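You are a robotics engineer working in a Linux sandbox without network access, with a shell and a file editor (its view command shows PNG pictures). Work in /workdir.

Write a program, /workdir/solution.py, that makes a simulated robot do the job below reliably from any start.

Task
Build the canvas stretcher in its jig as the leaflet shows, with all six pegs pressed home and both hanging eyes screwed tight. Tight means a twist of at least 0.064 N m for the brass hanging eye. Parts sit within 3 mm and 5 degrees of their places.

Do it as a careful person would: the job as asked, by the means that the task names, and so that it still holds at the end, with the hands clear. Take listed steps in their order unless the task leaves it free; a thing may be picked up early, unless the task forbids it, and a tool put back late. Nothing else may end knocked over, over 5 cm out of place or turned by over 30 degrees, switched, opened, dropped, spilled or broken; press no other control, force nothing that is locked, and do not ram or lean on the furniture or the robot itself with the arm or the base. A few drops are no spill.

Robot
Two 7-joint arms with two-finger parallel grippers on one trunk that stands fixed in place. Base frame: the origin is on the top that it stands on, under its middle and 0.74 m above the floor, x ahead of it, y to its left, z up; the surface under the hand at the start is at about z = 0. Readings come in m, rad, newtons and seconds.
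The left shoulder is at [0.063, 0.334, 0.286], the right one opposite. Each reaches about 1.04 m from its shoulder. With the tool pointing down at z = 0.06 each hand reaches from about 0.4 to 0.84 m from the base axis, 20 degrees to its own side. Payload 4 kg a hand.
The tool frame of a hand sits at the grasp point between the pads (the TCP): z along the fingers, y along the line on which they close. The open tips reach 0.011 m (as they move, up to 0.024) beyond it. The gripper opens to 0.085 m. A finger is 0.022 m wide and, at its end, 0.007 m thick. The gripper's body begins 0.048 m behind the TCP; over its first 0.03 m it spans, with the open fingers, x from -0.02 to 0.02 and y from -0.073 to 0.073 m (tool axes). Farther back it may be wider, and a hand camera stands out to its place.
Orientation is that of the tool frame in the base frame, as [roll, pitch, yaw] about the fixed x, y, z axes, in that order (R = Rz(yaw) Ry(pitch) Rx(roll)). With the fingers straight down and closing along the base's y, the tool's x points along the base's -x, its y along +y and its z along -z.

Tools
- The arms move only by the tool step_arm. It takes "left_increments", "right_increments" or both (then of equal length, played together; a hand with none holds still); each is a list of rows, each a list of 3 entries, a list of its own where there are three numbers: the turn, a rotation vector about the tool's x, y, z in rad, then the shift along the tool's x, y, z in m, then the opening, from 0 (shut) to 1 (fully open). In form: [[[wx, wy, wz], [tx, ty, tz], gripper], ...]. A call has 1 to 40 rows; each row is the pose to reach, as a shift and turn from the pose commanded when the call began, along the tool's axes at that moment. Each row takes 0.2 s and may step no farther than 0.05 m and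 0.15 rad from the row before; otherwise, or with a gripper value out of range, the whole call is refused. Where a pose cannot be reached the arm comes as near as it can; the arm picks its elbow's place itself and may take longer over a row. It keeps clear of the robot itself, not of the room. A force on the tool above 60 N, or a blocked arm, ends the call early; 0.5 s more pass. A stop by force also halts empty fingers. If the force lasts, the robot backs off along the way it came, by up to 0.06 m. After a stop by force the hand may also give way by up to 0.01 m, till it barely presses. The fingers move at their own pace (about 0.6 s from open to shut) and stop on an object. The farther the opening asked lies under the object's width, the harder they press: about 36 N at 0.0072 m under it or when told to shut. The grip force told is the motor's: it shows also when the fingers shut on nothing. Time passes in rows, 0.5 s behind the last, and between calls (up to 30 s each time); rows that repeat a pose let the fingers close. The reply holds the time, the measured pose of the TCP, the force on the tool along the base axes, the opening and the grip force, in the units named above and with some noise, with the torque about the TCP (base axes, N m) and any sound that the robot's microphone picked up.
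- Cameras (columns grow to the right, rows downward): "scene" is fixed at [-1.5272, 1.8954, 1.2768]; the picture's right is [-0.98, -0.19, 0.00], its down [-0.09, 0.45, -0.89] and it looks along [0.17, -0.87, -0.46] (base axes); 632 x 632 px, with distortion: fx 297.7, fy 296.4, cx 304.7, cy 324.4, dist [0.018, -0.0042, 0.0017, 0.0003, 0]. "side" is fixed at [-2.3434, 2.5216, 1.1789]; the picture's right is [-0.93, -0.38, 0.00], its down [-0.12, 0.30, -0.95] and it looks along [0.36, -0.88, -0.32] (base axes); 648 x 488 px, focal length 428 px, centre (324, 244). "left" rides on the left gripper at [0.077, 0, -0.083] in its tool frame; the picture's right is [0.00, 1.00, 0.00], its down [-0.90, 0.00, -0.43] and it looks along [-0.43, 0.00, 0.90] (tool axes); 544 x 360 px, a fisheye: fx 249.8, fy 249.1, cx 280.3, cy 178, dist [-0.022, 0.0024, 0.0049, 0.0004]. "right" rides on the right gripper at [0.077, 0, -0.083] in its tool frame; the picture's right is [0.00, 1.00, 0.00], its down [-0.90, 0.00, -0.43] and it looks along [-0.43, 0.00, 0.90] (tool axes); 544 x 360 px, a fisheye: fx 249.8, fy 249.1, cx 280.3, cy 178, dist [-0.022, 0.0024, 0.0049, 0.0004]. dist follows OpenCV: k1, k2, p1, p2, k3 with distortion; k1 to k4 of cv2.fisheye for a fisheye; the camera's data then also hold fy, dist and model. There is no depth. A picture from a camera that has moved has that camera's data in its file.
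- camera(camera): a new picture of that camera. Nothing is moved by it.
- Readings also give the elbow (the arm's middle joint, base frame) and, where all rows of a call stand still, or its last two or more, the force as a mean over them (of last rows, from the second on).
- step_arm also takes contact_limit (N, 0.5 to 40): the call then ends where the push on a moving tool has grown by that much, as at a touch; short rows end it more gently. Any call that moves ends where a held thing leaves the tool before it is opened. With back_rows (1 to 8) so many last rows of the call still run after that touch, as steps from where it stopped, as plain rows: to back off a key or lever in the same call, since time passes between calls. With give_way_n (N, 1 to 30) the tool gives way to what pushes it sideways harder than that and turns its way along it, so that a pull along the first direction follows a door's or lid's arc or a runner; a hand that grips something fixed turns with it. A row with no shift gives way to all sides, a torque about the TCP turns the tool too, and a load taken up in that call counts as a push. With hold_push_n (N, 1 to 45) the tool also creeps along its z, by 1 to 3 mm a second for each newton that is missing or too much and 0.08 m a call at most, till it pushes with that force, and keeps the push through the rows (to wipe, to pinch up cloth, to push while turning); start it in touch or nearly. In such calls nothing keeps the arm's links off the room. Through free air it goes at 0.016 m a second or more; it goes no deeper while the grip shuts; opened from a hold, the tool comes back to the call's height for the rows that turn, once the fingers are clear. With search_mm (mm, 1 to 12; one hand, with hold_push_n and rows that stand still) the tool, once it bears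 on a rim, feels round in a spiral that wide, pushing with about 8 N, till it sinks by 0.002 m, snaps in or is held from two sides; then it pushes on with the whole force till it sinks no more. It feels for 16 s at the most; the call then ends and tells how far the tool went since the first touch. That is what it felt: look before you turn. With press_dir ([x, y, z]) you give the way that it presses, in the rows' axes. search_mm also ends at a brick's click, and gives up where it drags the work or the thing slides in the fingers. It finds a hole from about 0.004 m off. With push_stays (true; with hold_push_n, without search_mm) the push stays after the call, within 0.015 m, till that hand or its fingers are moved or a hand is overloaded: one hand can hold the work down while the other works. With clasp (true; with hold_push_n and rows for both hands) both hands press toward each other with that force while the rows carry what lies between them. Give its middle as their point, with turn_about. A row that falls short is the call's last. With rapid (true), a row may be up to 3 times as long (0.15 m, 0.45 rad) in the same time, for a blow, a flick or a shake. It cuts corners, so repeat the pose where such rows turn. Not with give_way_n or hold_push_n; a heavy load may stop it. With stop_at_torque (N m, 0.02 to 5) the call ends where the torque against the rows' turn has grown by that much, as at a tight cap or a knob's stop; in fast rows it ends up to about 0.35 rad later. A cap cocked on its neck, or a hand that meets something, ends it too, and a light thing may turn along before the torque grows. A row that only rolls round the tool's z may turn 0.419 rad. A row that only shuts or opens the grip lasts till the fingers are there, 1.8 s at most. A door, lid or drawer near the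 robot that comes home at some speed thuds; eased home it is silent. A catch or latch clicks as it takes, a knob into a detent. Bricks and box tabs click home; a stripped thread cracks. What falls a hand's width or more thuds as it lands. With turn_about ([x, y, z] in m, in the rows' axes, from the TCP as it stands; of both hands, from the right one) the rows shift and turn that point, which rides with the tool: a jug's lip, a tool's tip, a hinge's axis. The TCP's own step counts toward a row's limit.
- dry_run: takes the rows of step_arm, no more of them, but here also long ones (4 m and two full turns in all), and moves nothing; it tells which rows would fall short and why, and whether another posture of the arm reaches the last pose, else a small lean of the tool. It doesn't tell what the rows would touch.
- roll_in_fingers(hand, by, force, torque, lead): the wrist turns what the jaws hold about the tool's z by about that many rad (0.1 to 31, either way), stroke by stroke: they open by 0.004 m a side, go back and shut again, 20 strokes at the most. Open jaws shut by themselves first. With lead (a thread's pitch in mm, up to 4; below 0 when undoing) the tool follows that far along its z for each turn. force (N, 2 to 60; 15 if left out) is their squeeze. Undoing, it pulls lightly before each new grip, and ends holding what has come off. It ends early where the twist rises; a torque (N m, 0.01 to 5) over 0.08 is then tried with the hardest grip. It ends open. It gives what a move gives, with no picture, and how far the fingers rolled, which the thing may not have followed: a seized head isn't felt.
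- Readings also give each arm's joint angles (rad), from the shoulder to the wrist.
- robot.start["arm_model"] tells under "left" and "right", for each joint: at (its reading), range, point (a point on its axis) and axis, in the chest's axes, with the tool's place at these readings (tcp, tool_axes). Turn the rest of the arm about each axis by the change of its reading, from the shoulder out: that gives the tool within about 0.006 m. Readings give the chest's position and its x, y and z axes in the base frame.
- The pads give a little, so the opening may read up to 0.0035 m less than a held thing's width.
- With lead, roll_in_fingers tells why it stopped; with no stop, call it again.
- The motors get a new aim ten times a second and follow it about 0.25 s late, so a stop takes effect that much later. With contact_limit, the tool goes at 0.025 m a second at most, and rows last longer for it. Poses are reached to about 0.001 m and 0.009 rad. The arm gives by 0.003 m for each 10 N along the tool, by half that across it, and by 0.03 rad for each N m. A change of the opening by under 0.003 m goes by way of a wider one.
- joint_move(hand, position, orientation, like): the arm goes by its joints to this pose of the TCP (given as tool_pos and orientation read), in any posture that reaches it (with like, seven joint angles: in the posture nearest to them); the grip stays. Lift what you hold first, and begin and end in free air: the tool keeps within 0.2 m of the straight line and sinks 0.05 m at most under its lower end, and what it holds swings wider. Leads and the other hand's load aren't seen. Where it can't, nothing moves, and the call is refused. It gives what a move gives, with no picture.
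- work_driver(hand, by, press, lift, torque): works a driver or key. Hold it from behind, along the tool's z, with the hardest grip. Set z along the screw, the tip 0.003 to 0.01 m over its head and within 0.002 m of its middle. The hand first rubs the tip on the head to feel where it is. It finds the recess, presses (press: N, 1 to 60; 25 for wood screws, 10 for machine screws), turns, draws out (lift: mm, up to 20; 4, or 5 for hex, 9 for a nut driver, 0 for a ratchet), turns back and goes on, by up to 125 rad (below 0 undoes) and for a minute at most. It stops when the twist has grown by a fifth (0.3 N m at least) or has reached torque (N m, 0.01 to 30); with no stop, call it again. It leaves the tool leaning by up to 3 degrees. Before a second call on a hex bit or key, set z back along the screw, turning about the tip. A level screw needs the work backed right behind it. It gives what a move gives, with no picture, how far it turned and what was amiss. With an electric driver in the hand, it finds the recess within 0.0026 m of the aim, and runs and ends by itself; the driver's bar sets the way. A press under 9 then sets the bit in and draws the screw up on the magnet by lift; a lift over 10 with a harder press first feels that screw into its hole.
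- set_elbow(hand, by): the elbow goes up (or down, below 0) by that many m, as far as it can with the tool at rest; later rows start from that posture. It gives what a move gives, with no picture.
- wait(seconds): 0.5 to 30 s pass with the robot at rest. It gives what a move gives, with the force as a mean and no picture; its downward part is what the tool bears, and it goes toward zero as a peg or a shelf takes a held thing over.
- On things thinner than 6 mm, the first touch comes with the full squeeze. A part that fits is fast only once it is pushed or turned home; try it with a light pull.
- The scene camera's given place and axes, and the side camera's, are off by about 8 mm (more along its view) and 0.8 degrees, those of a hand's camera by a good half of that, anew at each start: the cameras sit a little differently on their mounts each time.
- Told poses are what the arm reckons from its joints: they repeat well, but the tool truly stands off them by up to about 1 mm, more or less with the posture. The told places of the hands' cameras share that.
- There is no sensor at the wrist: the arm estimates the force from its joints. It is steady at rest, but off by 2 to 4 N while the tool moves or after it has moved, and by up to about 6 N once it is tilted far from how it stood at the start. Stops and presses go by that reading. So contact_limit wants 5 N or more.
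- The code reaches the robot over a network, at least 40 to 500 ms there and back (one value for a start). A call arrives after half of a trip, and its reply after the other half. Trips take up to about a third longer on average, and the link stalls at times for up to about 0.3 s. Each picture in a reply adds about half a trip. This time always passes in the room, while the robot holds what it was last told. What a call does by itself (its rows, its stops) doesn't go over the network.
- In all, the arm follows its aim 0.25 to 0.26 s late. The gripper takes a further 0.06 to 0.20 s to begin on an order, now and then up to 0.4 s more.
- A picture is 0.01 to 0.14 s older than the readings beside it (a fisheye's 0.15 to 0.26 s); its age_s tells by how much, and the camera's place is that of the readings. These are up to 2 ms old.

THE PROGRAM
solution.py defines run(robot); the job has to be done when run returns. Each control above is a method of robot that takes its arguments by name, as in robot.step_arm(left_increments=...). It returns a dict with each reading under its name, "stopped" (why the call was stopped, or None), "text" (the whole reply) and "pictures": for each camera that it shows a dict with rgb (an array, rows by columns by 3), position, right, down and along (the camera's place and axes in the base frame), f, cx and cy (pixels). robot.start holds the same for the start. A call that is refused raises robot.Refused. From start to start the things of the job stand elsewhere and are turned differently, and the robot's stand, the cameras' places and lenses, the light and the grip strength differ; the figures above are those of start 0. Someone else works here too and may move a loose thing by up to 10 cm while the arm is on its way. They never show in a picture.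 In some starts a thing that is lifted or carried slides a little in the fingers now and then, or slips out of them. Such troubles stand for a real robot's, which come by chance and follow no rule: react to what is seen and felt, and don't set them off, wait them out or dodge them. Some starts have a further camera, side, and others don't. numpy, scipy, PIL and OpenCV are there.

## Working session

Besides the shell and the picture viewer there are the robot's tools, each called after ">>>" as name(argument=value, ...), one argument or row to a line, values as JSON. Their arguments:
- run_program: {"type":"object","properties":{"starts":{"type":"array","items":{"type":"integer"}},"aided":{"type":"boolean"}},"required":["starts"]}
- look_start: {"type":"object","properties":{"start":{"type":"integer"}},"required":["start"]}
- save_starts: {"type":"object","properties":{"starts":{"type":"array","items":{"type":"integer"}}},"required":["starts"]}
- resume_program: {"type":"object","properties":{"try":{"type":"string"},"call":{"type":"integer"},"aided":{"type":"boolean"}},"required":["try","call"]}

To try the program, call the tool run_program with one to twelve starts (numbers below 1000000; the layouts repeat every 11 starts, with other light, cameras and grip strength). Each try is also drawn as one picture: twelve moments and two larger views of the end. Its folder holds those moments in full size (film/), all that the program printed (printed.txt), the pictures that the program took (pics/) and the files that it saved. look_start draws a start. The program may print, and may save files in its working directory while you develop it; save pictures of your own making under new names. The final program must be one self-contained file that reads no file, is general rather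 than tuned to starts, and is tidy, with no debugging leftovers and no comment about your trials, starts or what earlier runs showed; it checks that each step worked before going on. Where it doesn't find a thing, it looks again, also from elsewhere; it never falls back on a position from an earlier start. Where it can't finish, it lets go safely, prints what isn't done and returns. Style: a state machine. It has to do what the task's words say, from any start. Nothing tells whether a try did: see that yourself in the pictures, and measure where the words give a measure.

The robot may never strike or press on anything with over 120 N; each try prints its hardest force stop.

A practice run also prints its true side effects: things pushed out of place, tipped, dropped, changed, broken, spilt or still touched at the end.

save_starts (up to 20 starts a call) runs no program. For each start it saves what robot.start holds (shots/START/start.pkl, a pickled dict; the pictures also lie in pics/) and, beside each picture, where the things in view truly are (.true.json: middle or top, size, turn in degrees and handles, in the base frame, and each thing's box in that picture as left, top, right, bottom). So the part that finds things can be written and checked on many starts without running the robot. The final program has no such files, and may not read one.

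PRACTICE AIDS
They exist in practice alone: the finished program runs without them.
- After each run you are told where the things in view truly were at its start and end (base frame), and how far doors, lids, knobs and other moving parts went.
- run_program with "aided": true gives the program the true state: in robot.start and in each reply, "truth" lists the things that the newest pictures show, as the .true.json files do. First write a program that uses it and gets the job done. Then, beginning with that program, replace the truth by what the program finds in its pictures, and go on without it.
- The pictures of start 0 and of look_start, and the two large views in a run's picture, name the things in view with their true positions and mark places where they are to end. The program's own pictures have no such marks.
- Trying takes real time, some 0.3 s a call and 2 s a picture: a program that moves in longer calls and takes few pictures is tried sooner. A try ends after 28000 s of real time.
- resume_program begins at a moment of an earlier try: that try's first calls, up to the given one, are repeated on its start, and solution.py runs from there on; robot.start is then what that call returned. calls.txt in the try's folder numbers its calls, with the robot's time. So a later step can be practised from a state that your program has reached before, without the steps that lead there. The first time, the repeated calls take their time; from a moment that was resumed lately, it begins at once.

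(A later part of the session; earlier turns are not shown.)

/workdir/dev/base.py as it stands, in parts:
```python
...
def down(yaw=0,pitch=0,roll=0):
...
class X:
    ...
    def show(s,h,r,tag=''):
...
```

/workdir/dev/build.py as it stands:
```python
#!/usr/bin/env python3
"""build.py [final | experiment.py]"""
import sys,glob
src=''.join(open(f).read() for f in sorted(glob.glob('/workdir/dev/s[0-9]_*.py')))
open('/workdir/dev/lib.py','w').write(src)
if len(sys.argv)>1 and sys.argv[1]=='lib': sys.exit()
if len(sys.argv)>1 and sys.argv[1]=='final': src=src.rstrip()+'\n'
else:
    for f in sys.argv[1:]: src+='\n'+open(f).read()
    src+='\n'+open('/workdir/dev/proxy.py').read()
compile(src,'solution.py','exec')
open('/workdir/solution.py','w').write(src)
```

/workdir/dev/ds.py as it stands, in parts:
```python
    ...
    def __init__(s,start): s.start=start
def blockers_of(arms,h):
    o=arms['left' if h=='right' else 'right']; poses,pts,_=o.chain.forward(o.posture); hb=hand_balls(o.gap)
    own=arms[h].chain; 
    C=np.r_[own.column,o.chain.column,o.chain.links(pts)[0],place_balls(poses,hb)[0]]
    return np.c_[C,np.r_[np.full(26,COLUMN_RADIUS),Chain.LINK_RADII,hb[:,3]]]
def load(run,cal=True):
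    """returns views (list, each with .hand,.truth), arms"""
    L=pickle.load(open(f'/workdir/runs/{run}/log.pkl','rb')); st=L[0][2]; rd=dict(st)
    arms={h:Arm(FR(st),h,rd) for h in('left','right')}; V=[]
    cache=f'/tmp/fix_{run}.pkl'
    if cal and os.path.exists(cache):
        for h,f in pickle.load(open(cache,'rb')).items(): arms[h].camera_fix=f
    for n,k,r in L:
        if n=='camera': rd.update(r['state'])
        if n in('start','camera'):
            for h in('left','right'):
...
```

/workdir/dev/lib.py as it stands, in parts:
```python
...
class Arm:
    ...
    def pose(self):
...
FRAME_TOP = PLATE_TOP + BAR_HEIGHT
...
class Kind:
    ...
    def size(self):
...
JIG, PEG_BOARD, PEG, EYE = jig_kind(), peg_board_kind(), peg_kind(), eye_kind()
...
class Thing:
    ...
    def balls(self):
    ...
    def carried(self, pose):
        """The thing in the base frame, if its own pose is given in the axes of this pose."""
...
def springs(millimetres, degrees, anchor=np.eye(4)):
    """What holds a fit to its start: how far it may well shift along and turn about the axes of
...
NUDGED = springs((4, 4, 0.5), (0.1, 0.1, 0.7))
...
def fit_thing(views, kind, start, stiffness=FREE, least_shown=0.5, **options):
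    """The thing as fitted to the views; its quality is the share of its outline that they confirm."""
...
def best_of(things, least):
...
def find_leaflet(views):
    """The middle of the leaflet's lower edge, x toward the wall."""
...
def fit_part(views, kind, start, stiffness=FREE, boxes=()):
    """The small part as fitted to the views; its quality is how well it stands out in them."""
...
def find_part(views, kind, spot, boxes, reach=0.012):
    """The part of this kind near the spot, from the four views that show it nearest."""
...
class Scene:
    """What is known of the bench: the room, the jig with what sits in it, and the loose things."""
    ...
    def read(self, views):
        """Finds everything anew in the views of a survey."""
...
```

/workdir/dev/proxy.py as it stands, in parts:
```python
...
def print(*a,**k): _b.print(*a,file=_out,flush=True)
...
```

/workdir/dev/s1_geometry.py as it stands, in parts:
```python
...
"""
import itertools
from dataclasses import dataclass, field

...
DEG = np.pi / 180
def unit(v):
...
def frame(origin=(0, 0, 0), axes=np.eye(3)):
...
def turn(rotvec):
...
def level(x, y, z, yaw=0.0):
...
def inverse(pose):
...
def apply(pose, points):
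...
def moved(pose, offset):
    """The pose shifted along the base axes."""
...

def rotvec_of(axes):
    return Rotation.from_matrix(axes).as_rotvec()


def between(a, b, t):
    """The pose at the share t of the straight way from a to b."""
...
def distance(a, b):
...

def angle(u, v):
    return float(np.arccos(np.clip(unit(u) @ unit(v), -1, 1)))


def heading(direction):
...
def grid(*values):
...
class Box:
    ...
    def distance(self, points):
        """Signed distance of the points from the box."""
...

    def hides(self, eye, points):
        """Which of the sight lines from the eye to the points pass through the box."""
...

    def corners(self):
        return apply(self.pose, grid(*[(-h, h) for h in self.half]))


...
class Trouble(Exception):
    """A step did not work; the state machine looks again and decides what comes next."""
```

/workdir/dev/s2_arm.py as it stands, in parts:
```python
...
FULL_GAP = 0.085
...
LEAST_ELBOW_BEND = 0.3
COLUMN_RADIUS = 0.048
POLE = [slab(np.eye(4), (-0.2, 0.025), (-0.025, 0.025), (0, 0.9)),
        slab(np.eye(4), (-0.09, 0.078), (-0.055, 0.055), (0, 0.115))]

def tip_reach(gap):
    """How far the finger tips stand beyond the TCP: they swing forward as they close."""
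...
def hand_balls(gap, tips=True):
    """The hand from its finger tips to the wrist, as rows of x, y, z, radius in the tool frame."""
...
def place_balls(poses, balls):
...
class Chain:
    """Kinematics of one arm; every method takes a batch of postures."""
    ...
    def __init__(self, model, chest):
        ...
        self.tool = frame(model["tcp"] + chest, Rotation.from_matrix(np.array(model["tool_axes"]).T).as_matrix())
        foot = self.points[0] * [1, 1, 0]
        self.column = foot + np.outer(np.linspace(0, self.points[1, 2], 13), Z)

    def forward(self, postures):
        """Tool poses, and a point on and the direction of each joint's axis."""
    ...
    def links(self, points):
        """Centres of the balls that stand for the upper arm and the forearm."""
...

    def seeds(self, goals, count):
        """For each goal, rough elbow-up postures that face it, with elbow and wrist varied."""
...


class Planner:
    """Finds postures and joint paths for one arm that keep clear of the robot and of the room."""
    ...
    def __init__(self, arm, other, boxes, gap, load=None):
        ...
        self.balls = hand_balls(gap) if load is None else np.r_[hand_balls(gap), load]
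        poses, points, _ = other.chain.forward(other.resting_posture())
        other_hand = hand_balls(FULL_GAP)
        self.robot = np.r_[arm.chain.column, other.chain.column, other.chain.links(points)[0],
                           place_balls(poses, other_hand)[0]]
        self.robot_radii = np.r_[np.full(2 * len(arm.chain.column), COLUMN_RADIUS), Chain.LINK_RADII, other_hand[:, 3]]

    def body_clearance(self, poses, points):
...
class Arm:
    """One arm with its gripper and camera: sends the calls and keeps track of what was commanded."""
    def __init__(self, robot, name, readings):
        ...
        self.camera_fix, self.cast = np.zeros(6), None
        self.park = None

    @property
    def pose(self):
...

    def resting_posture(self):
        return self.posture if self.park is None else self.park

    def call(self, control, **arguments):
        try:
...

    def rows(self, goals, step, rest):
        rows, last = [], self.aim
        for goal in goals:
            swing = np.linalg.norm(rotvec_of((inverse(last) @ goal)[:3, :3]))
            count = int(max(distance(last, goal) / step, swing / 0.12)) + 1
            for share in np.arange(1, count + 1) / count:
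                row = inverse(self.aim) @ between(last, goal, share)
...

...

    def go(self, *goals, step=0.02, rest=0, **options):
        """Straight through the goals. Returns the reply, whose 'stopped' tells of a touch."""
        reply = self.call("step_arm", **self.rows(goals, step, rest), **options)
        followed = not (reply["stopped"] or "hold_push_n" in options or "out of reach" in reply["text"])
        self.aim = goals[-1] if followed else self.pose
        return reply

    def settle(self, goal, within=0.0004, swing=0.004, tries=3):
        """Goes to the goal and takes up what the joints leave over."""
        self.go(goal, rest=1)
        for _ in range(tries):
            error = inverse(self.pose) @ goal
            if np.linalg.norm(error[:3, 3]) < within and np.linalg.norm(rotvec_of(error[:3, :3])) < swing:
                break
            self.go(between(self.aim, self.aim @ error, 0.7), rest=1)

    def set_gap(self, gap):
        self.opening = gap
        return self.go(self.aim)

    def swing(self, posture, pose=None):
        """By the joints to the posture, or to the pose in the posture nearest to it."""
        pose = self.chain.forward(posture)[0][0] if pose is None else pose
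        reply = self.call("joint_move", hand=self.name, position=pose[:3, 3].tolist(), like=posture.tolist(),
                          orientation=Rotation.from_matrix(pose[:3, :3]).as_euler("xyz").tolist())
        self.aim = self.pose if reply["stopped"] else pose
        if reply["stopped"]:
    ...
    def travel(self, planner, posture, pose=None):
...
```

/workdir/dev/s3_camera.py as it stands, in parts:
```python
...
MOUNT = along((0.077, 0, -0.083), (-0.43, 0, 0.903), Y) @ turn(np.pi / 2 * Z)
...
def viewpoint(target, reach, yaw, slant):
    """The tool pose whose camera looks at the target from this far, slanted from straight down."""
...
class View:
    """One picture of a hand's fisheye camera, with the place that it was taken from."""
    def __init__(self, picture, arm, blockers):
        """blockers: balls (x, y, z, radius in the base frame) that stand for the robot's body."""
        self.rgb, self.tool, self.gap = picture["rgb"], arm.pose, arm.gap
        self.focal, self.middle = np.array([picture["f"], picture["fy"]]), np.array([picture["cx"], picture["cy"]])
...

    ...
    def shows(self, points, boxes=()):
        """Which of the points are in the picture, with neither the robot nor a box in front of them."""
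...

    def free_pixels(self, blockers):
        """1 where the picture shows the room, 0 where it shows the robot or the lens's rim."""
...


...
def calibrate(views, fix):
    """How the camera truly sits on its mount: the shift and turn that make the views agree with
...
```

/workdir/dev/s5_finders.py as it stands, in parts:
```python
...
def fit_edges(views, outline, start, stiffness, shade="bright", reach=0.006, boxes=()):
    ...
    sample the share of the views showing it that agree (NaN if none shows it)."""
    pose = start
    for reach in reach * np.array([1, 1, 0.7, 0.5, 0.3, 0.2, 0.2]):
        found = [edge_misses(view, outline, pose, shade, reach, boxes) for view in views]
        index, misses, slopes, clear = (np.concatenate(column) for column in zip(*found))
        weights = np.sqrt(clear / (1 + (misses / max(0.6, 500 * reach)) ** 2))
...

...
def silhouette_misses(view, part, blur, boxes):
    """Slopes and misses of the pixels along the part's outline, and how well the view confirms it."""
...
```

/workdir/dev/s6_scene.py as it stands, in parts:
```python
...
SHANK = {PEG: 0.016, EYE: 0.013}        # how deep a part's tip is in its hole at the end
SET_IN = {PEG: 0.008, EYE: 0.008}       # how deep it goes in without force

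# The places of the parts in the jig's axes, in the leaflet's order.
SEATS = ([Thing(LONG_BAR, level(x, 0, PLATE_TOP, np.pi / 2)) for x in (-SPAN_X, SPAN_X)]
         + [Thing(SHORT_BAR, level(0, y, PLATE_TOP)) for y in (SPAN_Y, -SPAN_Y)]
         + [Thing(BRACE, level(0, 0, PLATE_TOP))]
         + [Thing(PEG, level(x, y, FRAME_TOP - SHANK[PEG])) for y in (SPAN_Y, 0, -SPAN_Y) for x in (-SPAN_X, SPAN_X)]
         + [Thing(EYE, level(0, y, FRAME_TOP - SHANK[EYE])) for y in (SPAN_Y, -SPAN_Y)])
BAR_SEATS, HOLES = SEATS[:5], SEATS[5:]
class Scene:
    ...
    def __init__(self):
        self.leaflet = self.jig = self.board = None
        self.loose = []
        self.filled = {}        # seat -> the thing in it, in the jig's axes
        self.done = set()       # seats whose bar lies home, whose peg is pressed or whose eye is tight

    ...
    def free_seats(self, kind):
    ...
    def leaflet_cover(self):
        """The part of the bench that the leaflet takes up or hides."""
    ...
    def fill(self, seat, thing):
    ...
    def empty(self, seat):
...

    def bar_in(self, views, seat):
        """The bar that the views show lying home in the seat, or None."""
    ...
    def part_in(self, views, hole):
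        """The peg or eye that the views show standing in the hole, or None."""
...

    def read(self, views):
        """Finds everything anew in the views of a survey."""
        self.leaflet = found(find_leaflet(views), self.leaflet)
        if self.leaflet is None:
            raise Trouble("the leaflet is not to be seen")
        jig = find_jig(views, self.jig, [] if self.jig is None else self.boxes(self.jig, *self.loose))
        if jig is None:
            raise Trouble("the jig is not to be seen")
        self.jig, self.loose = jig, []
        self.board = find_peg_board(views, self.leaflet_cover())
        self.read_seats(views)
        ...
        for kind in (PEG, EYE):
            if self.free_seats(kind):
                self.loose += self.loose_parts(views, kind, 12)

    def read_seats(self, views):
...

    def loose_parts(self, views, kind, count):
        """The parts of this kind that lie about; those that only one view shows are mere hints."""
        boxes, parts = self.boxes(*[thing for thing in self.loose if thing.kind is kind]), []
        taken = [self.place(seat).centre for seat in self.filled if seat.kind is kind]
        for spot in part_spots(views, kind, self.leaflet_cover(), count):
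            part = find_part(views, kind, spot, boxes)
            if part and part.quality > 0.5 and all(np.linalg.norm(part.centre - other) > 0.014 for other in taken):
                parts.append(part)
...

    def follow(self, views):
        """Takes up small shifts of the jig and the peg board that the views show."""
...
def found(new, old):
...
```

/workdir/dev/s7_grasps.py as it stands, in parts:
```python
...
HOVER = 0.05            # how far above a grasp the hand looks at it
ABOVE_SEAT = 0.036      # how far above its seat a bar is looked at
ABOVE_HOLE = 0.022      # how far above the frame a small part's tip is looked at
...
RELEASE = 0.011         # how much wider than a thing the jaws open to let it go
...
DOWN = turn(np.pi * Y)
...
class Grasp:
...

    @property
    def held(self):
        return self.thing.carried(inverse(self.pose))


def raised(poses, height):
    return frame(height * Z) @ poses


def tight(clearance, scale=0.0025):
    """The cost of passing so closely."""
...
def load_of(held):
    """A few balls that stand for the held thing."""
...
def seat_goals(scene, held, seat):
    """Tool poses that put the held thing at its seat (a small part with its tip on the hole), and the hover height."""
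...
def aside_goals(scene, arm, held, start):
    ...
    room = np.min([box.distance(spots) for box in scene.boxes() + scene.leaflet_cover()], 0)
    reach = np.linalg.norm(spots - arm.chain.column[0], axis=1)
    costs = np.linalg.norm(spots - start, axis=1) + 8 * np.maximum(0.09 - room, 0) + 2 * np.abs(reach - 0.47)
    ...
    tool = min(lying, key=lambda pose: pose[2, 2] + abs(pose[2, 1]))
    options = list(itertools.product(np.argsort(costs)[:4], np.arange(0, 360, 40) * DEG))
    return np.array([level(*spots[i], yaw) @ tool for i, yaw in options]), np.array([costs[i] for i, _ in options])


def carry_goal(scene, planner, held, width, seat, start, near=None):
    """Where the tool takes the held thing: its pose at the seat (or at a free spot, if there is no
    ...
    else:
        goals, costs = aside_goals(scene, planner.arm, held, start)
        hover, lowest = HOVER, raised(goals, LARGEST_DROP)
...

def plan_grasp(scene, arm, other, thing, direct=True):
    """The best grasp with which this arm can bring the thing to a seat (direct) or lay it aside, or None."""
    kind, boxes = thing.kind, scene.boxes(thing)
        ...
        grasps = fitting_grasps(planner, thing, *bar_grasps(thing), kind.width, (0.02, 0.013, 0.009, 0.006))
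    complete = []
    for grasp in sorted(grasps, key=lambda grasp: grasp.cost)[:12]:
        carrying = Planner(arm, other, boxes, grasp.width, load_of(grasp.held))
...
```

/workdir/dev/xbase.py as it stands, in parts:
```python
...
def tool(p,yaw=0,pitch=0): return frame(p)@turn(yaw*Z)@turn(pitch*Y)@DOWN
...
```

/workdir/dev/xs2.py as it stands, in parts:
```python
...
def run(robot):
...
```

```bash
cd /workdir; python3 - <<'E'
p='dev/s1_geometry.py'; s=open(p).read()
s=s.replace('''    """A step did not work; the state machine looks again and decides what comes next."""
''','''    """A step did not work; the state machine gets the hand clear and decides what comes next."""


class Surprise(Trouble):
    """The bench is not as it was known, so it has to be surveyed again."""
''')
open(p,'w').write(s)

p='dev/s2_arm.py'; s=open(p).read()
s=s.replace('''    def seeds(self, goals, count):''','''    def body(self, posture):
        """The column, the links and the open hand as rows of x, y, z, radius."""
        poses, points, _ = self.forward(posture)
        hand = hand_balls(FULL_GAP)
        return np.r_[self.column, np.c_[self.links(points)[0], self.LINK_RADII], np.c_[place_balls(poses, hand)[0], hand[:, 3]]]

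    def seeds(self, goals, count):''')
s=s.replace('''        self.column = foot + np.outer(np.linspace(0, self.points[1, 2], 13), Z)
''','''        self.column = grid(foot[:1], foot[1:], np.linspace(0, self.points[1, 2], 13), [COLUMN_RADIUS])
''').replace('''        foot = self.points[0] * [1, 1, 0]
''','''        self.foot = self.points[0] * [1, 1, 0]
''').replace("grid(foot[:1], foot[1:], np","grid([self.foot[0]], [self.foot[1]], np")
s=s.replace('''        poses, points, _ = other.chain.forward(other.resting_posture())
        other_hand = hand_balls(FULL_GAP)
        self.robot = np.r_[arm.chain.column, other.chain.column, other.chain.links(points)[0],
                           place_balls(poses, other_hand)[0]]
        self.robot_radii = np.r_[np.full(2 * len(arm.chain.column), COLUMN_RADIUS), Chain.LINK_RADII, other_hand[:, 3]]
''','''        robot = np.r_[arm.chain.column, other.chain.body(other.resting_posture())]
        self.robot, self.robot_radii = robot[:, :3], robot[:, 3]
''')
open(p,'w').write(s)

p='dev/s7_grasps.py'; s=open(p).read()
s=s.replace("planner.arm, held, start)","planner.arm, held, start)").replace("arm.chain.column[0], axis=1)","arm.chain.foot, axis=1)")
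s=s.replace('''    options = list(itertools.product(np.argsort(costs)[:4], np.arange(0, 360, 40) * DEG))
    return np.array([level(*spots[i], yaw) @ tool for i, yaw in options]), np.array([costs[i] for i, _ in options])
''','''    index, yaws = grid(np.argsort(costs)[:4], np.arange(0, 360, 40) * DEG).T
    spots, costs = spots[np.int32(index)], costs[np.int32(index)]
    goals = np.array([level(*spot, yaw) @ tool for spot, yaw in zip(spots, yaws)])
    head_outward = ((goals @ held.pose)[:, :3, 2] * unit(spots - arm.chain.foot)).sum(1)
    return goals, costs + 0.4 * (1 + head_outward)
''')
s=s.replace('''def plan_grasp(scene, arm, other, thing, direct=True):
    """The best grasp with which this arm can bring the thing to a seat (direct) or lay it aside, or None."""''','''def plan_grasp(scene, arm, other, thing, direct, failed=()):
    """The best grasp with which this arm can bring the thing to a seat (direct) or lay it aside, or
    None. It keeps away from the tool poses of grasps that failed."""''')
s=s.replace('''    complete = []
    for grasp in sorted''','''    for grasp, pose in itertools.product(grasps, failed):
        grasp.cost += 2 * np.exp(-distance(grasp.pose, pose) / 0.03 - swing_between(grasp.pose, pose) / 0.4)
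    complete = []
    for grasp in sorted''')
open(p,'w').write(s)

p='dev/s1_geometry.py'; s=open(p).read()
s=s.replace('''def angle(u, v):''','''def swing_between(a, b):
    return float(np.linalg.norm(rotvec_of(a[:3, :3].T @ b[:3, :3])))


def angle(u, v):''')
open(p,'w').write(s)
p='dev/s2_arm.py'; s=open(p).read()
s=s.replace('''            swing = np.linalg.norm(rotvec_of((inverse(last) @ goal)[:3, :3]))
            count = int(max(distance(last, goal) / step, swing / 0.12)) + 1
''','''            count = int(max(distance(last, goal) / step, swing_between(last, goal) / 0.14)) + 1
''')
s=s.replace('''            error = inverse(self.pose) @ goal
            if np.linalg.norm(error[:3, 3]) < within and np.linalg.norm(rotvec_of(error[:3, :3])) < swing:
                break
            self.go(between(self.aim, self.aim @ error, 0.7), rest=1)
''','''            if distance(self.pose, goal) < within and swing_between(self.pose, goal) < swing:
                break
            self.go(between(self.aim, self.aim @ inverse(self.pose) @ goal, 0.7), rest=1)
''')
open(p,'w').write(s)
p='dev/ds.py'; s=open(p).read()
i=s.index('def blockers_of'); j=s.index('def load(')
s=s[:i]+'''def blockers_of(arms,h):
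    o=arms['left' if h=='right' else 'right']; return np.r_[arms[h].chain.column,o.chain.body(o.posture)]
'''+s[j:]
open(p,'w').write(s)
E
cat > /tmp/prof.py <<'E'
from ds import *
import cProfile,pstats
V,arms=load('013_start16'); sc=Scene()
cProfile.run('sc.read(V[2:14])','/tmp/p.out'); pstats.Stats('/tmp/p.out').sort_stats('cumtime').print_stats(28)
E
dev/py /tmp/prof.py | cut -c1-150 | grep -v "^$"
```

```text
Wed Dec 23 21:58:45 2026    /tmp/p.out
         2929475 function calls in 31.049 seconds
   Ordered by: cumulative time
   List reduced from 291 to 28 due to restriction <28>
   ncalls  tottime  percall  cumtime  percall filename:lineno(function)
        1    0.000    0.000   31.049   31.049 {built-in method builtins.exec}
        1    0.000    0.000   31.049   31.049 <string>:1(<module>)
        1    0.000    0.000   31.049   31.049 /workdir/dev/lib.py:1195(read)
        2    0.000    0.000   26.186   13.093 /workdir/dev/lib.py:1227(loose_parts)
       24    0.002    0.000   24.922    1.038 /workdir/dev/lib.py:1100(find_part)
       57    0.016    0.000   21.729    0.381 /workdir/dev/lib.py:1091(fit_part)
     1560    0.316    0.000   21.474    0.014 /workdir/dev/lib.py:1066(silhouette_misses)
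     7912    0.082    0.000   18.491    0.002 /workdir/dev/lib.py:611(hidden)
    86384    2.563    0.000   18.291    0.000 /workdir/dev/lib.py:105(hides)
    86384    9.221    0.000    9.221    0.000 {method 'sort' of 'numpy.ndarray' objects}
   232925    6.992    0.000    6.992    0.000 {method 'reduce' of 'numpy.ufunc' objects}
     2347    3.911    0.002    3.911    0.002 {filter2D}
    89788    0.034    0.000    3.386    0.000 {method 'min' of 'numpy.ndarray' objects}
        6    0.173    0.029    3.123    0.520 /workdir/dev/lib.py:893(rough_places)
    86717    0.034    0.000    3.097    0.000 {method 'max' of 'numpy.ndarray' objects}
       19    0.026    0.001    3.039    0.160 /workdir/dev/lib.py:1048(rough_parts)
     3404    1.741    0.001    2.425    0.001 /workdir/dev/lib.py:1023(silhouette)
        1    0.001    0.001    2.338    2.338 /workdir/dev/lib.py:996(find_bars)
       12    0.108    0.009    1.843    0.154 /workdir/dev/lib.py:871(mosaic)
    16100    1.353    0.000    1.649    0.000 /workdir/dev/lib.py:582(project)
     5112    0.010    0.000    1.464    0.000 /workdir/dev/lib.py:596(sample)
        2    0.000    0.000    1.262    0.631 /workdir/dev/lib.py:1109(part_spots)
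       27    0.001    0.000    1.143    0.042 /workdir/dev/lib.py:960(fit_thing)
       27    0.010    0.000    1.141    0.042 /workdir/dev/lib.py:946(fit_edges)
        1    0.001    0.001    1.110    1.110 /workdir/dev/lib.py:978(find_jig)
```

```bash
cd /workdir; python3 - <<'E'
p='dev/s1_geometry.py'; s=open(p).read()
i=s.index('    def hides(self'); j=s.index('    def corners(self')
s=s[:i]+'''    def hides(self, eye, points, margin=-0.001):
        """Which of the sight lines from the eye to the points pass through the box, grown by the margin."""
        start, half = (eye - self.pose[:3, 3]) @ self.pose[:3, :3], np.array(self.half) + margin
        way = (points - eye) @ self.pose[:3, :3] + 1e-12
        low, high = (-half - start) / way, (half - start) / way
        enter, leave = np.minimum(low, high).max(-1), np.maximum(low, high).min(-1)
        return (enter < leave) & (enter < 1) & (leave > 0)

'''+s[j:]
open(p,'w').write(s)
p='dev/s3_camera.py'; s=open(p).read()
s=s.replace('''    def free_pixels(self''','''    def in_front_of(self, point, reach, boxes):
        """Those of the boxes that may hide something within reach of the point."""
        return [box for box in boxes if box.hides(self.eye, point, reach)]

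    def free_pixels(self''')
open(p,'w').write(s)
p='dev/s5_finders.py'; s=open(p).read()
s=s.replace('''    pose = start
    for blur in (2, 2, 1.4, 1.4, 1, 1, 1, 1):
        slopes, misses, qualities = zip(*[silhouette_misses(view, Thing(kind, pose), blur, boxes) for view in views])
''','''    pose, covers = start, [view.in_front_of(Thing(kind, start).centre, 0.025, boxes) for view in views]
    for blur in (2, 2, 1.4, 1.4, 1, 1, 1, 1):
        slopes, misses, qualities = zip(*[silhouette_misses(view, Thing(kind, pose), blur, cover)
                                          for view, cover in zip(views, covers)])
''')
open(p,'w').write(s)
E
dev/py /tmp/prof.py | cut -c1-150 | grep -v "^$" | head -14
```

```text
Wed Dec 23 21:59:16 2026    /tmp/p.out
         1946027 function calls in 13.072 seconds
   Ordered by: cumulative time
   List reduced from 289 to 28 due to restriction <28>
   ncalls  tottime  percall  cumtime  percall filename:lineno(function)
        1    0.000    0.000   13.072   13.072 {built-in method builtins.exec}
        1    0.000    0.000   13.072   13.072 <string>:1(<module>)
        1    0.000    0.000   13.072   13.072 /workdir/dev/lib.py:1200(read)
        2    0.000    0.000    8.209    4.105 /workdir/dev/lib.py:1232(loose_parts)
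       24    0.002    0.000    6.915    0.288 /workdir/dev/lib.py:1105(find_part)
     2347    4.007    0.002    4.007    0.002 {filter2D}
       57    0.011    0.000    3.557    0.062 /workdir/dev/lib.py:1095(fit_part)
     1560    0.236    0.000    3.281    0.002 /workdir/dev/lib.py:1070(silhouette_misses)
       19    0.029    0.002    3.210    0.169 /workdir/dev/lib.py:1052(rough_parts)
```

```bash
cd /workdir; python3 - <<'E'
p='dev/s2_arm.py'; s=open(p).read()
s=s.replace("other.chain.body(other.resting_posture())","other.chain.body(other.posture)")
s=s.replace('''        self.park = None

''','''
''').replace('''    def resting_posture(self):
        return self.posture if self.park is None else self.park

''','')
s=s.replace('''    @property
    def force(self):
        return np.array(self.readings[self.name + "_ft_force"])

''','''    @property
    def wrist_roll(self):
        """How far the last joint is turned about the tool's z."""
        return self.posture[6] * np.sign(self.chain.axes[6] @ self.chain.tool[:3, 2])

''')
i=s.index('    def rows(self, goals'); j=s.index('    def settle(self')
s=s[:i]+'''    def go(self, *goals, step=0.02, rest=0, **options):
        """Straight through the goals, then still for so many rows. Returns what stopped it, if anything."""
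        rows, last, opening = [], self.aim, float(np.clip(self.opening / FULL_GAP, 0, 1))
        for goal in goals:
            count = int(max(distance(last, goal) / step, swing_between(last, goal) / 0.14)) + 1
            for share in np.arange(1, count + 1) / count:
                row = inverse(self.aim) @ between(last, goal, share)
                rows.append([rotvec_of(row[:3, :3]).tolist(), row[:3, 3].tolist(), opening])
            last = goal
        reply = self.call("step_arm", **{self.name + "_increments": rows + rows[-1:] * rest}, **options)
        followed = not (reply["stopped"] or "hold_push_n" in options or "out of reach" in reply["text"])
        self.aim = goals[-1] if followed else self.pose
        return reply["stopped"]

    def touch_down(self, goal, beyond):
        """Gently down to the goal and a little beyond, or till it touches. Returns how far above the goal it ends."""
        self.go(raised(goal, -beyond), step=max(0.002, distance(self.aim, goal) / 25), contact_limit=TOUCH_FORCE)
        return self.pose[2, 3] - goal[2, 3]

    def rise(self, height):
        return self.go(raised(self.aim, height))

    def roll(self, by):
        self.go(self.aim @ turn(by / 2 * Z), self.aim @ turn(by * Z))

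'''+s[j:]
s=s.replace('''        self.opening = gap
        return self.go(self.aim)
''','''        if gap != self.opening:
            self.opening = gap
            self.go(self.aim)
''')
s=s.replace('''COLUMN_RADIUS = 0.048
''','''COLUMN_RADIUS = 0.048
TOUCH_FORCE = 6
''')
open(p,'w').write(s)

p='dev/s7_grasps.py'; s=open(p).read()
s=s.replace('''def raised(poses, height):
    return frame(height * Z) @ poses


''','')
open(p,'w').write(s)
p='dev/s1_geometry.py'; s=open(p).read()
s=s.replace('''def rotvec_of(axes):''','''def raised(poses, height):
    return moved(poses, height * Z)


def rotvec_of(axes):''')
open(p,'w').write(s)

p='dev/s6_scene.py'; s=open(p).read()
s=s.replace('''        self.loose = []
        self.filled''','''        self.loose = []
        self.hints = []         # what may be a small part, but did not show well
        self.filled''')
s=s.replace('''        self.jig, self.loose = jig, []
''','''        self.jig, self.loose, self.hints = jig, [], []
''')
s=s.replace('''            if self.free_seats(kind):
                self.loose += self.loose_parts(views, kind, 12)
''','''            for part in self.loose_parts(views, kind) if self.free_seats(kind) else ():
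                (self.loose if part.quality > SURE else self.hints).append(part)
''')
s=s.replace('''    def loose_parts(self, views, kind, count):
        """The parts of this kind that lie about; those that only one view shows are mere hints."""''','''    def loose_parts(self, views, kind):
        """What looks like a part of this kind and sits in no hole."""''')
s=s.replace("self.leaflet_cover(), count):","self.leaflet_cover(), 12):").replace("part and part.quality > 0.5 and all","part and part.quality > 0.35 and all")
s=s.replace('''# The places of the parts''','''SURE = 0.55                             # the quality from which a fitted small part is believed

# The places of the parts''')
s=s.replace('raise Trouble("the leaflet','raise Surprise("the leaflet').replace('raise Trouble("the jig','raise Surprise("the jig')
s=s.replace('''        self.leaflet = found(find_leaflet(views), self.leaflet)
''','''        self.note_leaflet(views)
''')
s=s.replace('''    def read(self, views):''','''    def note_leaflet(self, views):
        leaflet = find_leaflet(views)
        if leaflet is not None:
            self.leaflet = leaflet

    def read(self, views):''')
i=s.index('    def follow(self')
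s=s[:i]+'''    def follow(self, views, covers=()):
        """Takes up small shifts of the jig and the peg board that the views show."""
        for thing in filter(None, (self.jig, self.board)):
            boxes = self.boxes(thing) + list(covers)
            outline = apply(thing.pose, thing.kind.outline[:, :3])
            near = [view.shows(outline, boxes) & (unit(view.eye - outline)[:, 2] > 0.5) for view in views]
            if np.any(near, 0).mean() > 0.2:
                fit = fit_thing(views, thing.kind, thing.pose, NUDGED, 0.1, boxes=boxes)
                if fit.quality < 0.45:
                    raise Surprise(f"the {thing.kind.name} is no longer where it was")
                thing.pose = fit.pose

    def hole_in(self, view, hole, covers=()):
        """Where this very view shows the mouth of the hole."""
        seat = min(BAR_SEATS[2:], key=lambda seat: distance(seat.pose, hole.pose))
        bar = fit_thing([view], seat.kind, self.place(seat).pose, springs((3, 3, 1), (0.2, 0.2, 1)), 0.1,
                        reach=0.005, boxes=self.boxes(self.jig, *BAR_SEATS) + list(covers))
        if bar.quality < 0.45:
            raise Surprise("the frame is no longer where it was")
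        return apply(bar.pose @ inverse(seat.pose), [*hole.pose[:2, 3], FRAME_TOP])
'''
open(p,'w').write(s)
E
cat > dev/s8_hands.py <<'E'


# ------------------------------------------------------------------------------------- looking and carrying

# Views that cover the bench: x and y of the spot looked at, then yaw and slant in degrees.
SURVEY = {"left": [(0.33, -0.06, 0, 20), (0.45, 0.25, -20, 15), (0.40, 0.36, -80, 25), (0.24, 0.28, -120, 10),
                   (0.24, 0.10, -60, -15), (0.30, 0.22, 30, 0)],
          "right": [(0.45, -0.48, 0, 25), (0.58, -0.45, 0, 10), (0.52, -0.28, 20, 15), (0.33, -0.10, 70, 20),
                    (0.20, -0.30, 120, 15), (0.17, -0.48, 60, -15), (0.32, -0.45, -40, -5)]}
PARKING = {"left": (0.25, 0.55, 0.2), "right": (0.25, -0.62, 0.2)}
FULL_TURN = np.arange(-180, 180, 30) * DEG
CLEAR_HEIGHT = 0.11     # above this, the hand is clear of all that lies on the bench


def views_about(target, reach, yaws, slant):
    """Tool poses that look at the target about these ways, and the cost of straying from them."""
    options = grid(yaws, np.arange(-40, 41, 20) * DEG, np.array([0, -15, 15, -30]) * DEG)
    poses = np.array([viewpoint(target, reach, yaw + aside, slant + steeper) for yaw, aside, steeper in options])
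    return poses, np.abs(options[:, 1:]) @ [1.5, 2]


def close_views(part, boxes, earlier):
    """Tool poses for a close look at the part, and their costs: it must be in plain sight, and seen
    from another side than in the earlier views."""
    poses = np.array([viewpoint(part.centre, 0.19, yaw, slant)
                      for yaw, slant in grid(FULL_TURN, np.array([-25, -10, 10, 25, 35]) * DEG)])
    eyes, tops = (poses @ MOUNT)[:, :3, 3], part.balls[::4, :3] + 0.002 * Z
    costs = np.array([4 * np.any([box.hides(eye, tops) for box in boxes], 0).mean() for eye in eyes])
    for view in earlier:
        costs += [5 * max(0, 50 * DEG - angle(eye - part.centre, view.eye - part.centre)) for eye in eyes]
    return poses, costs


class Hands:
    """Both arms at the bench: one works while the other is parked."""

    def __init__(self, robot, scene):
        readings = dict(robot.start)
        self.scene = scene
        self.arm, self.other = (Arm(robot, name, readings) for name in ("left", "right"))
        self.held = None        # what the working hand holds, in the tool's axes

    def nearest(self, point):
        return sorted((self.arm, self.other), key=lambda arm: np.linalg.norm(arm.chain.foot - point))

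    def use(self, arm):
        if arm is not self.arm:
            self.park()
            self.arm, self.other = self.other, self.arm

    def park(self):
        self.reach(np.array([level(*PARKING[self.arm.name], yaw) @ DOWN for yaw in FULL_TURN]))

    def planner(self):
        return Planner(self.arm, self.other, self.scene.boxes(), self.arm.gap, self.held and load_of(self.held))

    def reach(self, poses, costs=0.0, ends=None):
        """Travels to the cheapest of the tool poses, from which the arm can go straight on to its end pose."""
        planner = self.planner()
        postures, efforts = planner.postures(poses, ends, count=6)
        best = np.argmin(efforts + costs)
        if not np.isfinite(efforts[best]):
            raise Trouble(f"the {self.arm.name} arm cannot get there")
        self.arm.travel(planner, postures[best], poses[best])

    def view_of(self, arm, reply):
        other = self.other if arm is self.arm else self.arm
        return View(reply["pictures"][arm.name], arm, np.r_[arm.chain.column, other.chain.body(other.posture)])

    def snap(self):
        self.arm.call("wait", seconds=0.5)
        return self.view_of(self.arm, self.arm.call("camera", camera=self.arm.name))

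    def look(self, poses, costs):
        self.reach(poses, costs)
        return self.snap()

    def survey(self, views, stray):
        """Adds the working hand's views of its side of the bench, each off the usual one by stray()."""
        arm = self.arm
        arm.set_gap(FULL_GAP)
        for spot in SURVEY[arm.name]:
            if self.scene.leaflet is None:
                self.scene.note_leaflet(views)
            x, y, yaw, slant = spot + stray()
            with contextlib.suppress(Trouble):
                views.append(self.look(*views_about(np.array([x, y, 0]), 0.3, [yaw * DEG], slant * DEG)))
        if not arm.camera_fix.any():
            fix = calibrate([view for view in views if view.arm is arm], arm.camera_fix)
            if fix is None:
                raise Surprise(f"the {arm.name} camera shows too little to be calibrated")
            arm.camera_fix = fix

    def carry(self, width, seat):
        """Takes the held thing above its seat, or above a free spot. Returns the tool pose that sets it down."""
        planner = self.planner()
        way = carry_goal(self.scene, planner, self.held, width, seat, self.arm.pose[:3, 3])
        if way is None:
            raise Trouble(f"the {self.held.kind.name} cannot be set down as it is held")
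        goal, hover, posture, _ = way
        self.arm.travel(planner, posture, hover)
        return goal

    def grips(self, width):
        return abs(self.arm.gap - width) < 0.004

    @property
    def load(self):
        return self.held.carried(self.arm.pose)

    def regard(self):
        """A view in which it has been seen how the held thing now sits in the fingers."""
        kind, view = self.held.kind, self.snap()
        if not self.grips(kind.width):
            raise Trouble(f"the {kind.name} has slipped in the fingers")
        if kind in SHANK:
            grip = inverse(self.held.pose) @ frame(apply(self.held.pose, kind.hold * Z))
            stiffness = springs((1.5, 3, 1.5), (1.5, 10, 1.5), grip)
            fits = [fit_part([view], kind, self.load.pose @ grip @ turn(pivot * DEG * Y) @ inverse(grip), stiffness)
                    for pivot in (0, -20, 20)]
            fits[0].quality += 0.03
        else:
            stiffness = springs((8, 1.5, 1.5), (0.5, 4, 1), inverse(self.held.pose))
            fits = [fit_thing([view], kind, self.load.pose, stiffness, 0.2)]
        fit = best_of(fits, 0.45)
        if fit:
            self.held = fit.carried(inverse(self.arm.pose))
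        return view

    def let_go(self, gap):
        """Opens the jaws and rises. Returns the thing as it was left."""
        thing, self.held = self.load, None
        self.arm.set_gap(gap)
        self.arm.rise(HOVER)
        return thing

    def get_clear(self):
        if self.arm.aim[2, 3] < CLEAR_HEIGHT:
            self.arm.rise(CLEAR_HEIGHT - self.arm.aim[2, 3])
E
cat > dev/s9_job.py <<'E'


# ------------------------------------------------------------------------------------- the job

PATIENCE = 30           # setbacks after which the job is given up
PEG_TOP = FRAME_TOP - SHANK[PEG] + PEG.size[2]
PRESS_FORCE = 25
PITCH, THREAD_TURNS = 0.00165, 3
TWIST = 0.12            # N m, well above what counts as tight
ROUND_THE_RING = 0.034  # an opening in which an eye's ring can turn freely

# Where a tip is tried round the seen hole, in mm: along the camera's view, in which a single
# picture tells least, and across it. There is a new look before each row.
PROBES = [[(0, 0), (1.5, 0), (-1.5, 0), (0, 1.3), (0, -1.3)],
          [(0, 0), (3, 0), (-3, 0), (1.5, 1.3), (1.5, -1.3), (-1.5, 1.3), (-1.5, -1.3)],
          [(0, 0), (4.5, 0), (-4.5, 0), (3, 1.3), (3, -1.3), (-3, 1.3), (-3, -1.3)]]


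class Job:
    """The state machine. Each state is a method that returns the next state, or raises Trouble.

    survey -> choose -> (examine) -> plan -> pick -> lay_bar -> check_bar -> choose
                                                  -> insert -> press or screw -> choose
                                                  -> set_down -> choose
    Trouble leads to recover, and from there to set_down, survey or choose.
    """

    def __init__(self, robot):
        self.scene = Scene()
        self.hands = Hands(robot, self.scene)
        self.first_views = [self.hands.view_of(arm, robot.start) for arm in (self.hands.arm, self.hands.other)]
        self.thing = self.grasp = self.seat = None
        self.setbacks = 0
        self.outdated = True        # whether the bench has to be surveyed before the next step
        self.tried_spots, self.tried_grasps = [], []
        self.turned = dict.fromkeys(HOLES, 0.0)
        self.chance = np.random.default_rng(0)

    def run(self):
        state = self.survey
        while state:
            try:
                state = state()
            except Trouble as trouble:
                print(f"{state.__name__}: {trouble}")
                self.note(trouble)
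                state = self.recover if self.setbacks < PATIENCE else self.give_up

    def note(self, trouble):
        self.setbacks += 1
        self.outdated |= isinstance(trouble, Surprise)
        if self.thing:
            self.tried_spots.append(self.thing.centre)
        if self.grasp:
            self.tried_grasps.append(self.grasp.pose)

    def survey(self):
        """Looks over the whole bench with both hands; after a setback, from other places."""
        hands, views, self.first_views = self.hands, self.first_views, []
        self.thing = self.grasp = None
        stray = np.array([0.04, 0.04, 25, 8]) * (self.setbacks > 0)
        for arm in (hands.arm, hands.other):
            hands.use(arm)
            hands.survey(views, lambda: stray * self.chance.uniform(-1, 1, 4))
        self.scene.read(views)
        self.outdated = False
        return self.choose

    def choose(self):
        """Takes the leaflet's next step, and the thing to do it with."""
        scene, self.thing, self.grasp = self.scene, None, None
        if self.outdated:
            return self.survey
        to_do = [seat for seat in SEATS if seat not in scene.done]
        if not to_do:
            return self.finish
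        kind = to_do[0].kind
        for self.seat in to_do:
            if self.seat.kind is kind and self.seat in scene.filled:
                return self.press if kind is PEG else self.screw
        things = [thing for thing in scene.loose if thing.kind is kind]
        if not things and self.setbacks:
            things = [thing for thing in scene.hints if thing.kind is kind and not self.tries_at(thing)]
        if not things:
            raise Surprise(f"no {kind.name} is to be seen")
        self.thing = min(things, key=lambda thing: self.tries_at(thing) - thing.quality)
        return self.examine if kind in SHANK else self.plan

    def tries_at(self, thing):
        return sum(np.linalg.norm(spot - thing.centre) < 0.015 for spot in self.tried_spots)

    def examine(self):
        """Looks closely from two sides at how a small part lies."""
        scene, hands, part = self.scene, self.hands, self.thing
        hands.use(hands.nearest(part.centre)[0])
        views = []
        for _ in range(2):
            views.append(hands.look(*close_views(part, scene.boxes(part), views)))
        scene.forget(part)
        scene.follow(views)
        seen = find_part(views, part.kind, part.centre, scene.boxes(), 0.02)
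        if seen is None or seen.quality < SURE:
            raise Trouble(f"the {part.kind.name} is not where it was seen")
        self.thing = seen
        scene.loose.append(seen)
        return self.plan

    def plan(self):
        """Finds a grasp; a small part that cannot go in as it can be gripped is laid aside first."""
        hands, thing = self.hands, self.thing
        for arm in hands.nearest(thing.centre):
            hands.use(arm)
            for direct in (True, False) if thing.kind in SHANK else (True,):
                self.grasp = plan_grasp(self.scene, arm, hands.other, thing, direct, self.tried_grasps)
                if self.grasp:
                    self.seat = self.grasp.seat
                    return self.pick
        raise Trouble(f"no hand gets at the {thing.kind.name}")

    def pick(self):
        """Looks once more from above, grips and lifts."""
        scene, hands, arm, grasp, kind = self.scene, self.hands, self.hands.arm, self.grasp, self.thing.kind
        arm.set_gap(grasp.gap)
        arm.travel(hands.planner(), grasp.posture, raised(grasp.pose, HOVER))
        seen = scene.seen_again(hands.snap(), grasp.thing, self.thing)
        grasp.thing, grasp.pose = seen, seen.pose @ inverse(grasp.held.pose)
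        arm.go(raised(grasp.pose, 0.03))
        if arm.touch_down(grasp.pose, -0.005) < 0.007:
            arm.settle(raised(grasp.pose, 0.005), 0.0007, tries=2)
            arm.touch_down(grasp.pose, 0.001)
        if arm.pose[2, 3] > grasp.pose[2, 3] + 0.003:
            raise Surprise(f"something is in the way at the {kind.name}")
        arm.set_gap(0)
        if not hands.grips(grasp.width):
            arm.set_gap(grasp.gap)
            raise (Trouble if kind in SHANK else Surprise)(f"the fingers missed the {kind.name}")
        off = (inverse(arm.pose) @ grasp.pose)[:3, 3]
        hands.held = grasp.held.carried(frame(off * [1, 0, 1]))
        scene.forget(self.thing)
        if arm.rise(HOVER) or not hands.grips(grasp.width):
            raise Surprise(f"the {kind.name} did not come up")
        return self.set_down if self.seat is None else self.insert if kind in SHANK else self.lay_bar

    def lay_bar(self):
        """Lowers the bar into its seat, and lets go once it has sunk all the way."""
        scene, hands, arm = self.scene, self.hands, self.hands.arm
        hands.carry(self.grasp.width, self.seat)
        for _ in range(3):
            view = hands.regard()
            scene.follow([view], hands.load.boxes)
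            goal = min(seat_goals(scene, hands.held, self.seat)[0], key=lambda goal: swing_between(goal, arm.pose))
            arm.settle(raised(goal, 0.014))
            if arm.touch_down(goal, 0.003) > 0.003:
                arm.go(arm.aim, rest=2, hold_push_n=10, search_mm=3)
            if arm.pose[2, 3] < goal[2, 3] + 0.003 and hands.grips(self.grasp.width):
                hands.let_go(self.grasp.width + RELEASE)
                scene.filled[self.seat] = self.seat
                return self.check_bar
            arm.rise(goal[2, 3] + ABOVE_SEAT - arm.aim[2, 3])
        raise Trouble(f"the {self.seat.kind.name} does not sink into its seat")

    def check_bar(self):
        """Looks from the side, where a bar that rides up on something shows."""
        place = self.scene.place(self.seat)
        sides = heading(place.pose[:3, 1]) + np.array([0, np.pi])
        view = self.hands.look(*views_about(place.centre, 0.26, sides, 30 * DEG))
        self.scene.follow([view])
        if not self.scene.bar_in([view], self.seat):
            raise Surprise(f"the {place.kind.name} does not lie in its seat")
        self.scene.done.add(self.seat)
        return self.choose

    def insert(self):
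        """Stands the peg or eye in its hole, trying round the seen place until the tip sinks in."""
        scene, hands, arm, kind = self.scene, self.hands, self.hands.arm, self.seat.kind
        hands.carry(kind.width, self.seat)
        for probes in PROBES:
            view = hands.regard()
            mouth = scene.hole_in(view, self.seat, hands.load.boxes)
            goal = level(*mouth, heading(hands.load.pose[:3, 0])) @ inverse(hands.held.pose)
            ahead = unit((mouth - view.eye) * [1, 1, 0])
            for forth, aside in probes:
                spot = moved(goal, 0.001 * (forth * ahead + aside * np.cross(Z, ahead)))
                arm.settle(raised(spot, 0.003))
                height = arm.touch_down(spot, SET_IN[kind] + 0.002)
                if not hands.grips(kind.width):
                    raise Trouble(f"the {kind.name} has slipped in the fingers")
                if height < -0.005:
                    scene.fill(self.seat, hands.let_go(kind.width + RELEASE))
                    self.turned[self.seat] = 0.0
                    return self.choose
                arm.rise(0.003 - min(height, 0))
                goal = raised(goal, max(height, 0))
            arm.rise(ABOVE_HOLE - 0.003)
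        raise Trouble(f"the {kind.name} does not go into its hole")

    def hover_over_hole(self, gap, height, yaws):
        """Brings the upright hand above the hole, from where it can come down to this height."""
        x, y, _ = place = self.scene.place(self.seat).centre
        goals = np.array([level(x, y, height, yaw) @ DOWN for yaw in yaws])
        self.hands.use(self.hands.nearest(place)[self.tries_at(Thing(PEG, frame(place))) % 3 == 2])
        self.hands.arm.set_gap(gap)
        self.hands.reach(raised(goals, 0.04), ends=goals)

    def standing_part(self, views):
        part = self.scene.part_in(views, self.seat)
        if part is None:
            self.scene.empty(self.seat)
            raise Surprise(f"the {self.seat.kind.name} does not stand in its hole")
        return part

    def press(self):
        """Pushes the peg home with the shut finger tips."""
        scene, hands = self.scene, self.hands
        self.hover_over_hole(0, PEG_TOP + tip_reach(0), FULL_TURN)
        arm, view = hands.arm, hands.snap()
        self.standing_part([view])
        x, y, _ = scene.hole_in(view, self.seat)
        goal = frame((x, y, PEG_TOP + tip_reach(0)), arm.aim[:3, :3])
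        arm.go(raised(goal, 0.016))
        arm.touch_down(goal, 0.002)
        arm.go(arm.aim, rest=8, hold_push_n=PRESS_FORCE)
        proud = arm.pose[2, 3] - goal[2, 3]
        arm.rise(HOVER)
        if abs(proud) > 0.002:
            raise Trouble(f"the peg's head stands {1000 * proud:.0f} mm off its home")
        scene.filled[self.seat] = self.seat
        scene.done.add(self.seat)
        return self.choose

    def screw(self):
        """Turns the eye in by half turns, then in short strokes until the twist has risen."""
        goal = self.straddle_eye()
        arm, seat, stroke = self.hands.arm, self.seat, 0.0
        while self.turned[seat] < 2 * np.pi * (THREAD_TURNS + 3):
            free = 2 * np.pi * THREAD_TURNS - 1.0 - self.turned[seat]
            by = min(free, np.pi) if free > 0.5 else 0.5
            if stroke + by > np.pi + 0.7:
                arm.set_gap(ROUND_THE_RING)
                arm.roll(-np.pi)
                stroke -= np.pi
                arm.settle(self.ring_grip(goal) @ turn(stroke * Z))
            before, grip = arm.pose, dict(torque=0.08) if free > 0.5 else dict(torque=TWIST, force=30)
            reply = arm.call("roll_in_fingers", hand=arm.name, by=by, lead=1000 * PITCH, **grip)
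            arm.aim, arm.opening = arm.pose, arm.gap
            gained = by + rotvec_of((inverse(before @ turn(by * Z)) @ arm.pose)[:3, :3])[2]
            stroke, self.turned[seat] = stroke + gained, self.turned[seat] + max(gained, 0.2)
            if "twist at the wrist rose" in reply["text"] and grip["torque"] == TWIST:
                arm.set_gap(ROUND_THE_RING)
                arm.rise(HOVER)
                self.scene.filled[seat] = Thing(EYE, seat.pose)
                self.scene.done.add(seat)
                return self.choose
        self.turned[seat] = 0.0
        arm.set_gap(ROUND_THE_RING)
        raise Trouble("the eye turns without getting tight")

    def ring_grip(self, pose):
        """The pose at the height at which the pads cover the ring, as far in as the eye is now."""
        depth = min(SET_IN[EYE] + PITCH * self.turned[self.seat] / (2 * np.pi), SHANK[EYE])
        return raised(pose, FRAME_TOP - depth + EYE.hold - 0.006 + tip_reach(0) - pose[2, 3])

    def straddle_eye(self):
        """Sets the open jaws round the ring, on the eye's axis, with the wrist wound back."""
        scene, hands = self.scene, self.hands
        yaw = heading(scene.filled[self.seat].carried(scene.jig.pose).pose[:3, 0])
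        self.hover_over_hole(ROUND_THE_RING, self.ring_grip(DOWN)[2, 3], (yaw, yaw + np.pi))
        arm, views = hands.arm, [hands.snap()]
        wound_back = hands.arm.wrist_roll < 0
        arm.roll(np.pi if wound_back else -np.pi)
        views.append(hands.snap())
        if wound_back:
            arm.roll(-np.pi)
        eye = self.standing_part(views)
        mouth = np.mean([scene.hole_in(view, self.seat) for view in views], 0)
        goal = min((self.ring_grip(level(*mouth, heading(eye.pose[:3, 0]) + half) @ DOWN) for half in (0, np.pi)),
                   key=lambda goal: swing_between(goal, arm.pose))
        arm.go(raised(goal, 0.03))
        if arm.touch_down(goal, 0) > 0.003:
            raise Trouble("something is in the way at the eye")
        arm.settle(goal)
        return goal

    def set_down(self):
        """Lays a small part on a free spot, where it can be gripped better; puts a bar back."""
        hands, arm, grasp = self.hands, self.hands.arm, self.grasp
        if hands.held.kind in SHANK:
            goal, gap = hands.carry(grasp.width, None), grasp.width + RELEASE
        else:
            goal, gap = grasp.thing.pose @ inverse(hands.held.pose), grasp.gap
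            hands.reach(raised(goal, HOVER)[None], ends=goal[None])
        arm.touch_down(goal, 0.001)
        if arm.gap < 0.002:
            raise Surprise(f"the {hands.held.kind.name} has slipped out of the fingers")
        self.scene.loose.append(hands.let_go(gap))
        self.setbacks += 0.5
        return self.choose

    def recover(self):
        """Gets the hand clear, and empty."""
        hands = self.hands
        hands.get_clear()
        if hands.held and hands.arm.gap > 0.002:
            return self.set_down
        if hands.held:
            hands.held, self.outdated = None, True
        return self.choose

    def finish(self):
        self.hands.park()
        print("The stretcher is built: bars seated, six pegs pressed home, both eyes tight.")

    def give_up(self):
        """Sets down what the hand holds, gets clear and tells what is left to do."""
        hands = self.hands
        with contextlib.suppress(Trouble):
            if hands.held:
                hands.arm.touch_down(raised(hands.arm.aim, tip_reach(0) - hands.arm.aim[2, 3]), 0)
                hands.let_go(hands.arm.gap + RELEASE)
            hands.get_clear()
            hands.park()
        left = [seat.kind.name for seat in SEATS if seat not in self.scene.done]
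        print("Not done:", ", ".join(f"{left.count(name)} x {name}" for name in dict.fromkeys(left)) or "parking the arm")


def run(robot):
    Job(robot).run()
E
python3 - <<'E'
p='/workdir/dev/s1_geometry.py'; s=open(p).read()
s=s.replace("import itertools\n","import contextlib\nimport itertools\n"); open(p,'w').write(s)
p='/workdir/dev/s3_camera.py'; s=open(p).read()
s=s.replace('''        self.rgb, self.tool, self.gap = picture["rgb"], arm.pose, arm.gap''','''        self.rgb, self.arm, self.tool, self.gap = picture["rgb"], arm, arm.pose, arm.gap''')
open(p,'w').write(s)
p='/workdir/dev/s6_scene.py'; s=open(p).read()
s=s.replace('''    def bar_in(self''','''    def forget(self, thing):
        self.loose, self.hints = ([other for other in things if other is not thing] for things in (self.loose, self.hints))

    def seen_again(self, view, thing, listed):
        """The loose thing as a view from just above shows it; its height is taken as known."""
        boxes, upright = self.boxes(listed), inverse(thing.pose) @ frame(thing.centre)
        if thing.kind in SHANK:
            seen = fit_part([view], thing.kind, thing.pose, springs((4, 4, 0.4), (1.5, 1.5, 6), upright), boxes)
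        else:
            seen = fit_thing([view], thing.kind, thing.pose, springs((8, 8, 1), (0.3, 0.3, 3), upright), 0.2, boxes=boxes)
        if np.linalg.norm(seen.centre - thing.centre) > 0.008 or seen.quality < 0.45:
            raise (Trouble if thing.kind in SHANK else Surprise)(f"the {thing.kind.name} is no longer where it was")
        return seen

    def bar_in(self''')
open(p,'w').write(s)
E
grep -n "def calibrate" -A32 dev/s3_camera.py | tail -22
```

```text
193-            for view in views:
194-                view.correct(fix)
195-            eyes = np.array([view.eye for view in views])
196-            rays = np.array([ray @ view.pose[:3, :3].T for view, ray in zip(views, local)])
197-            points = meeting_points(eyes, rays, weights)
198-            return (unit(points - eyes[:, None]) - rays) * views[0].focal[0], points[:, 2]
199-
200-        def residuals(fix):
201-            errors, heights = misses(fix)
202-            return np.r_[(errors * np.sqrt(weights)[..., None]).ravel(), 150 * heights * on_bench, fix * 100]
203-
204-        on_bench = 0
205-        for scale in (first_scale, 1, 0.7, 0.5, 0.5):
206-            fix = least_squares(residuals, fix, x_scale=0.001, max_nfev=4).x
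207-            errors, heights = misses(fix)
208-            weights = seen / (1 + (errors ** 2).sum(-1) / scale ** 2) ** 2
209-            agreed = weights.sum(0) > 1.8
210-            if agreed.sum() < 40:
211-                return None
212-            lowest = heights[agreed & (heights < np.percentile(heights[agreed], 20) + 0.003)]
213-            on_bench = agreed & (np.abs(heights - np.median(lowest)) < 0.002) & (first_scale == 1)
214-    return fix
```

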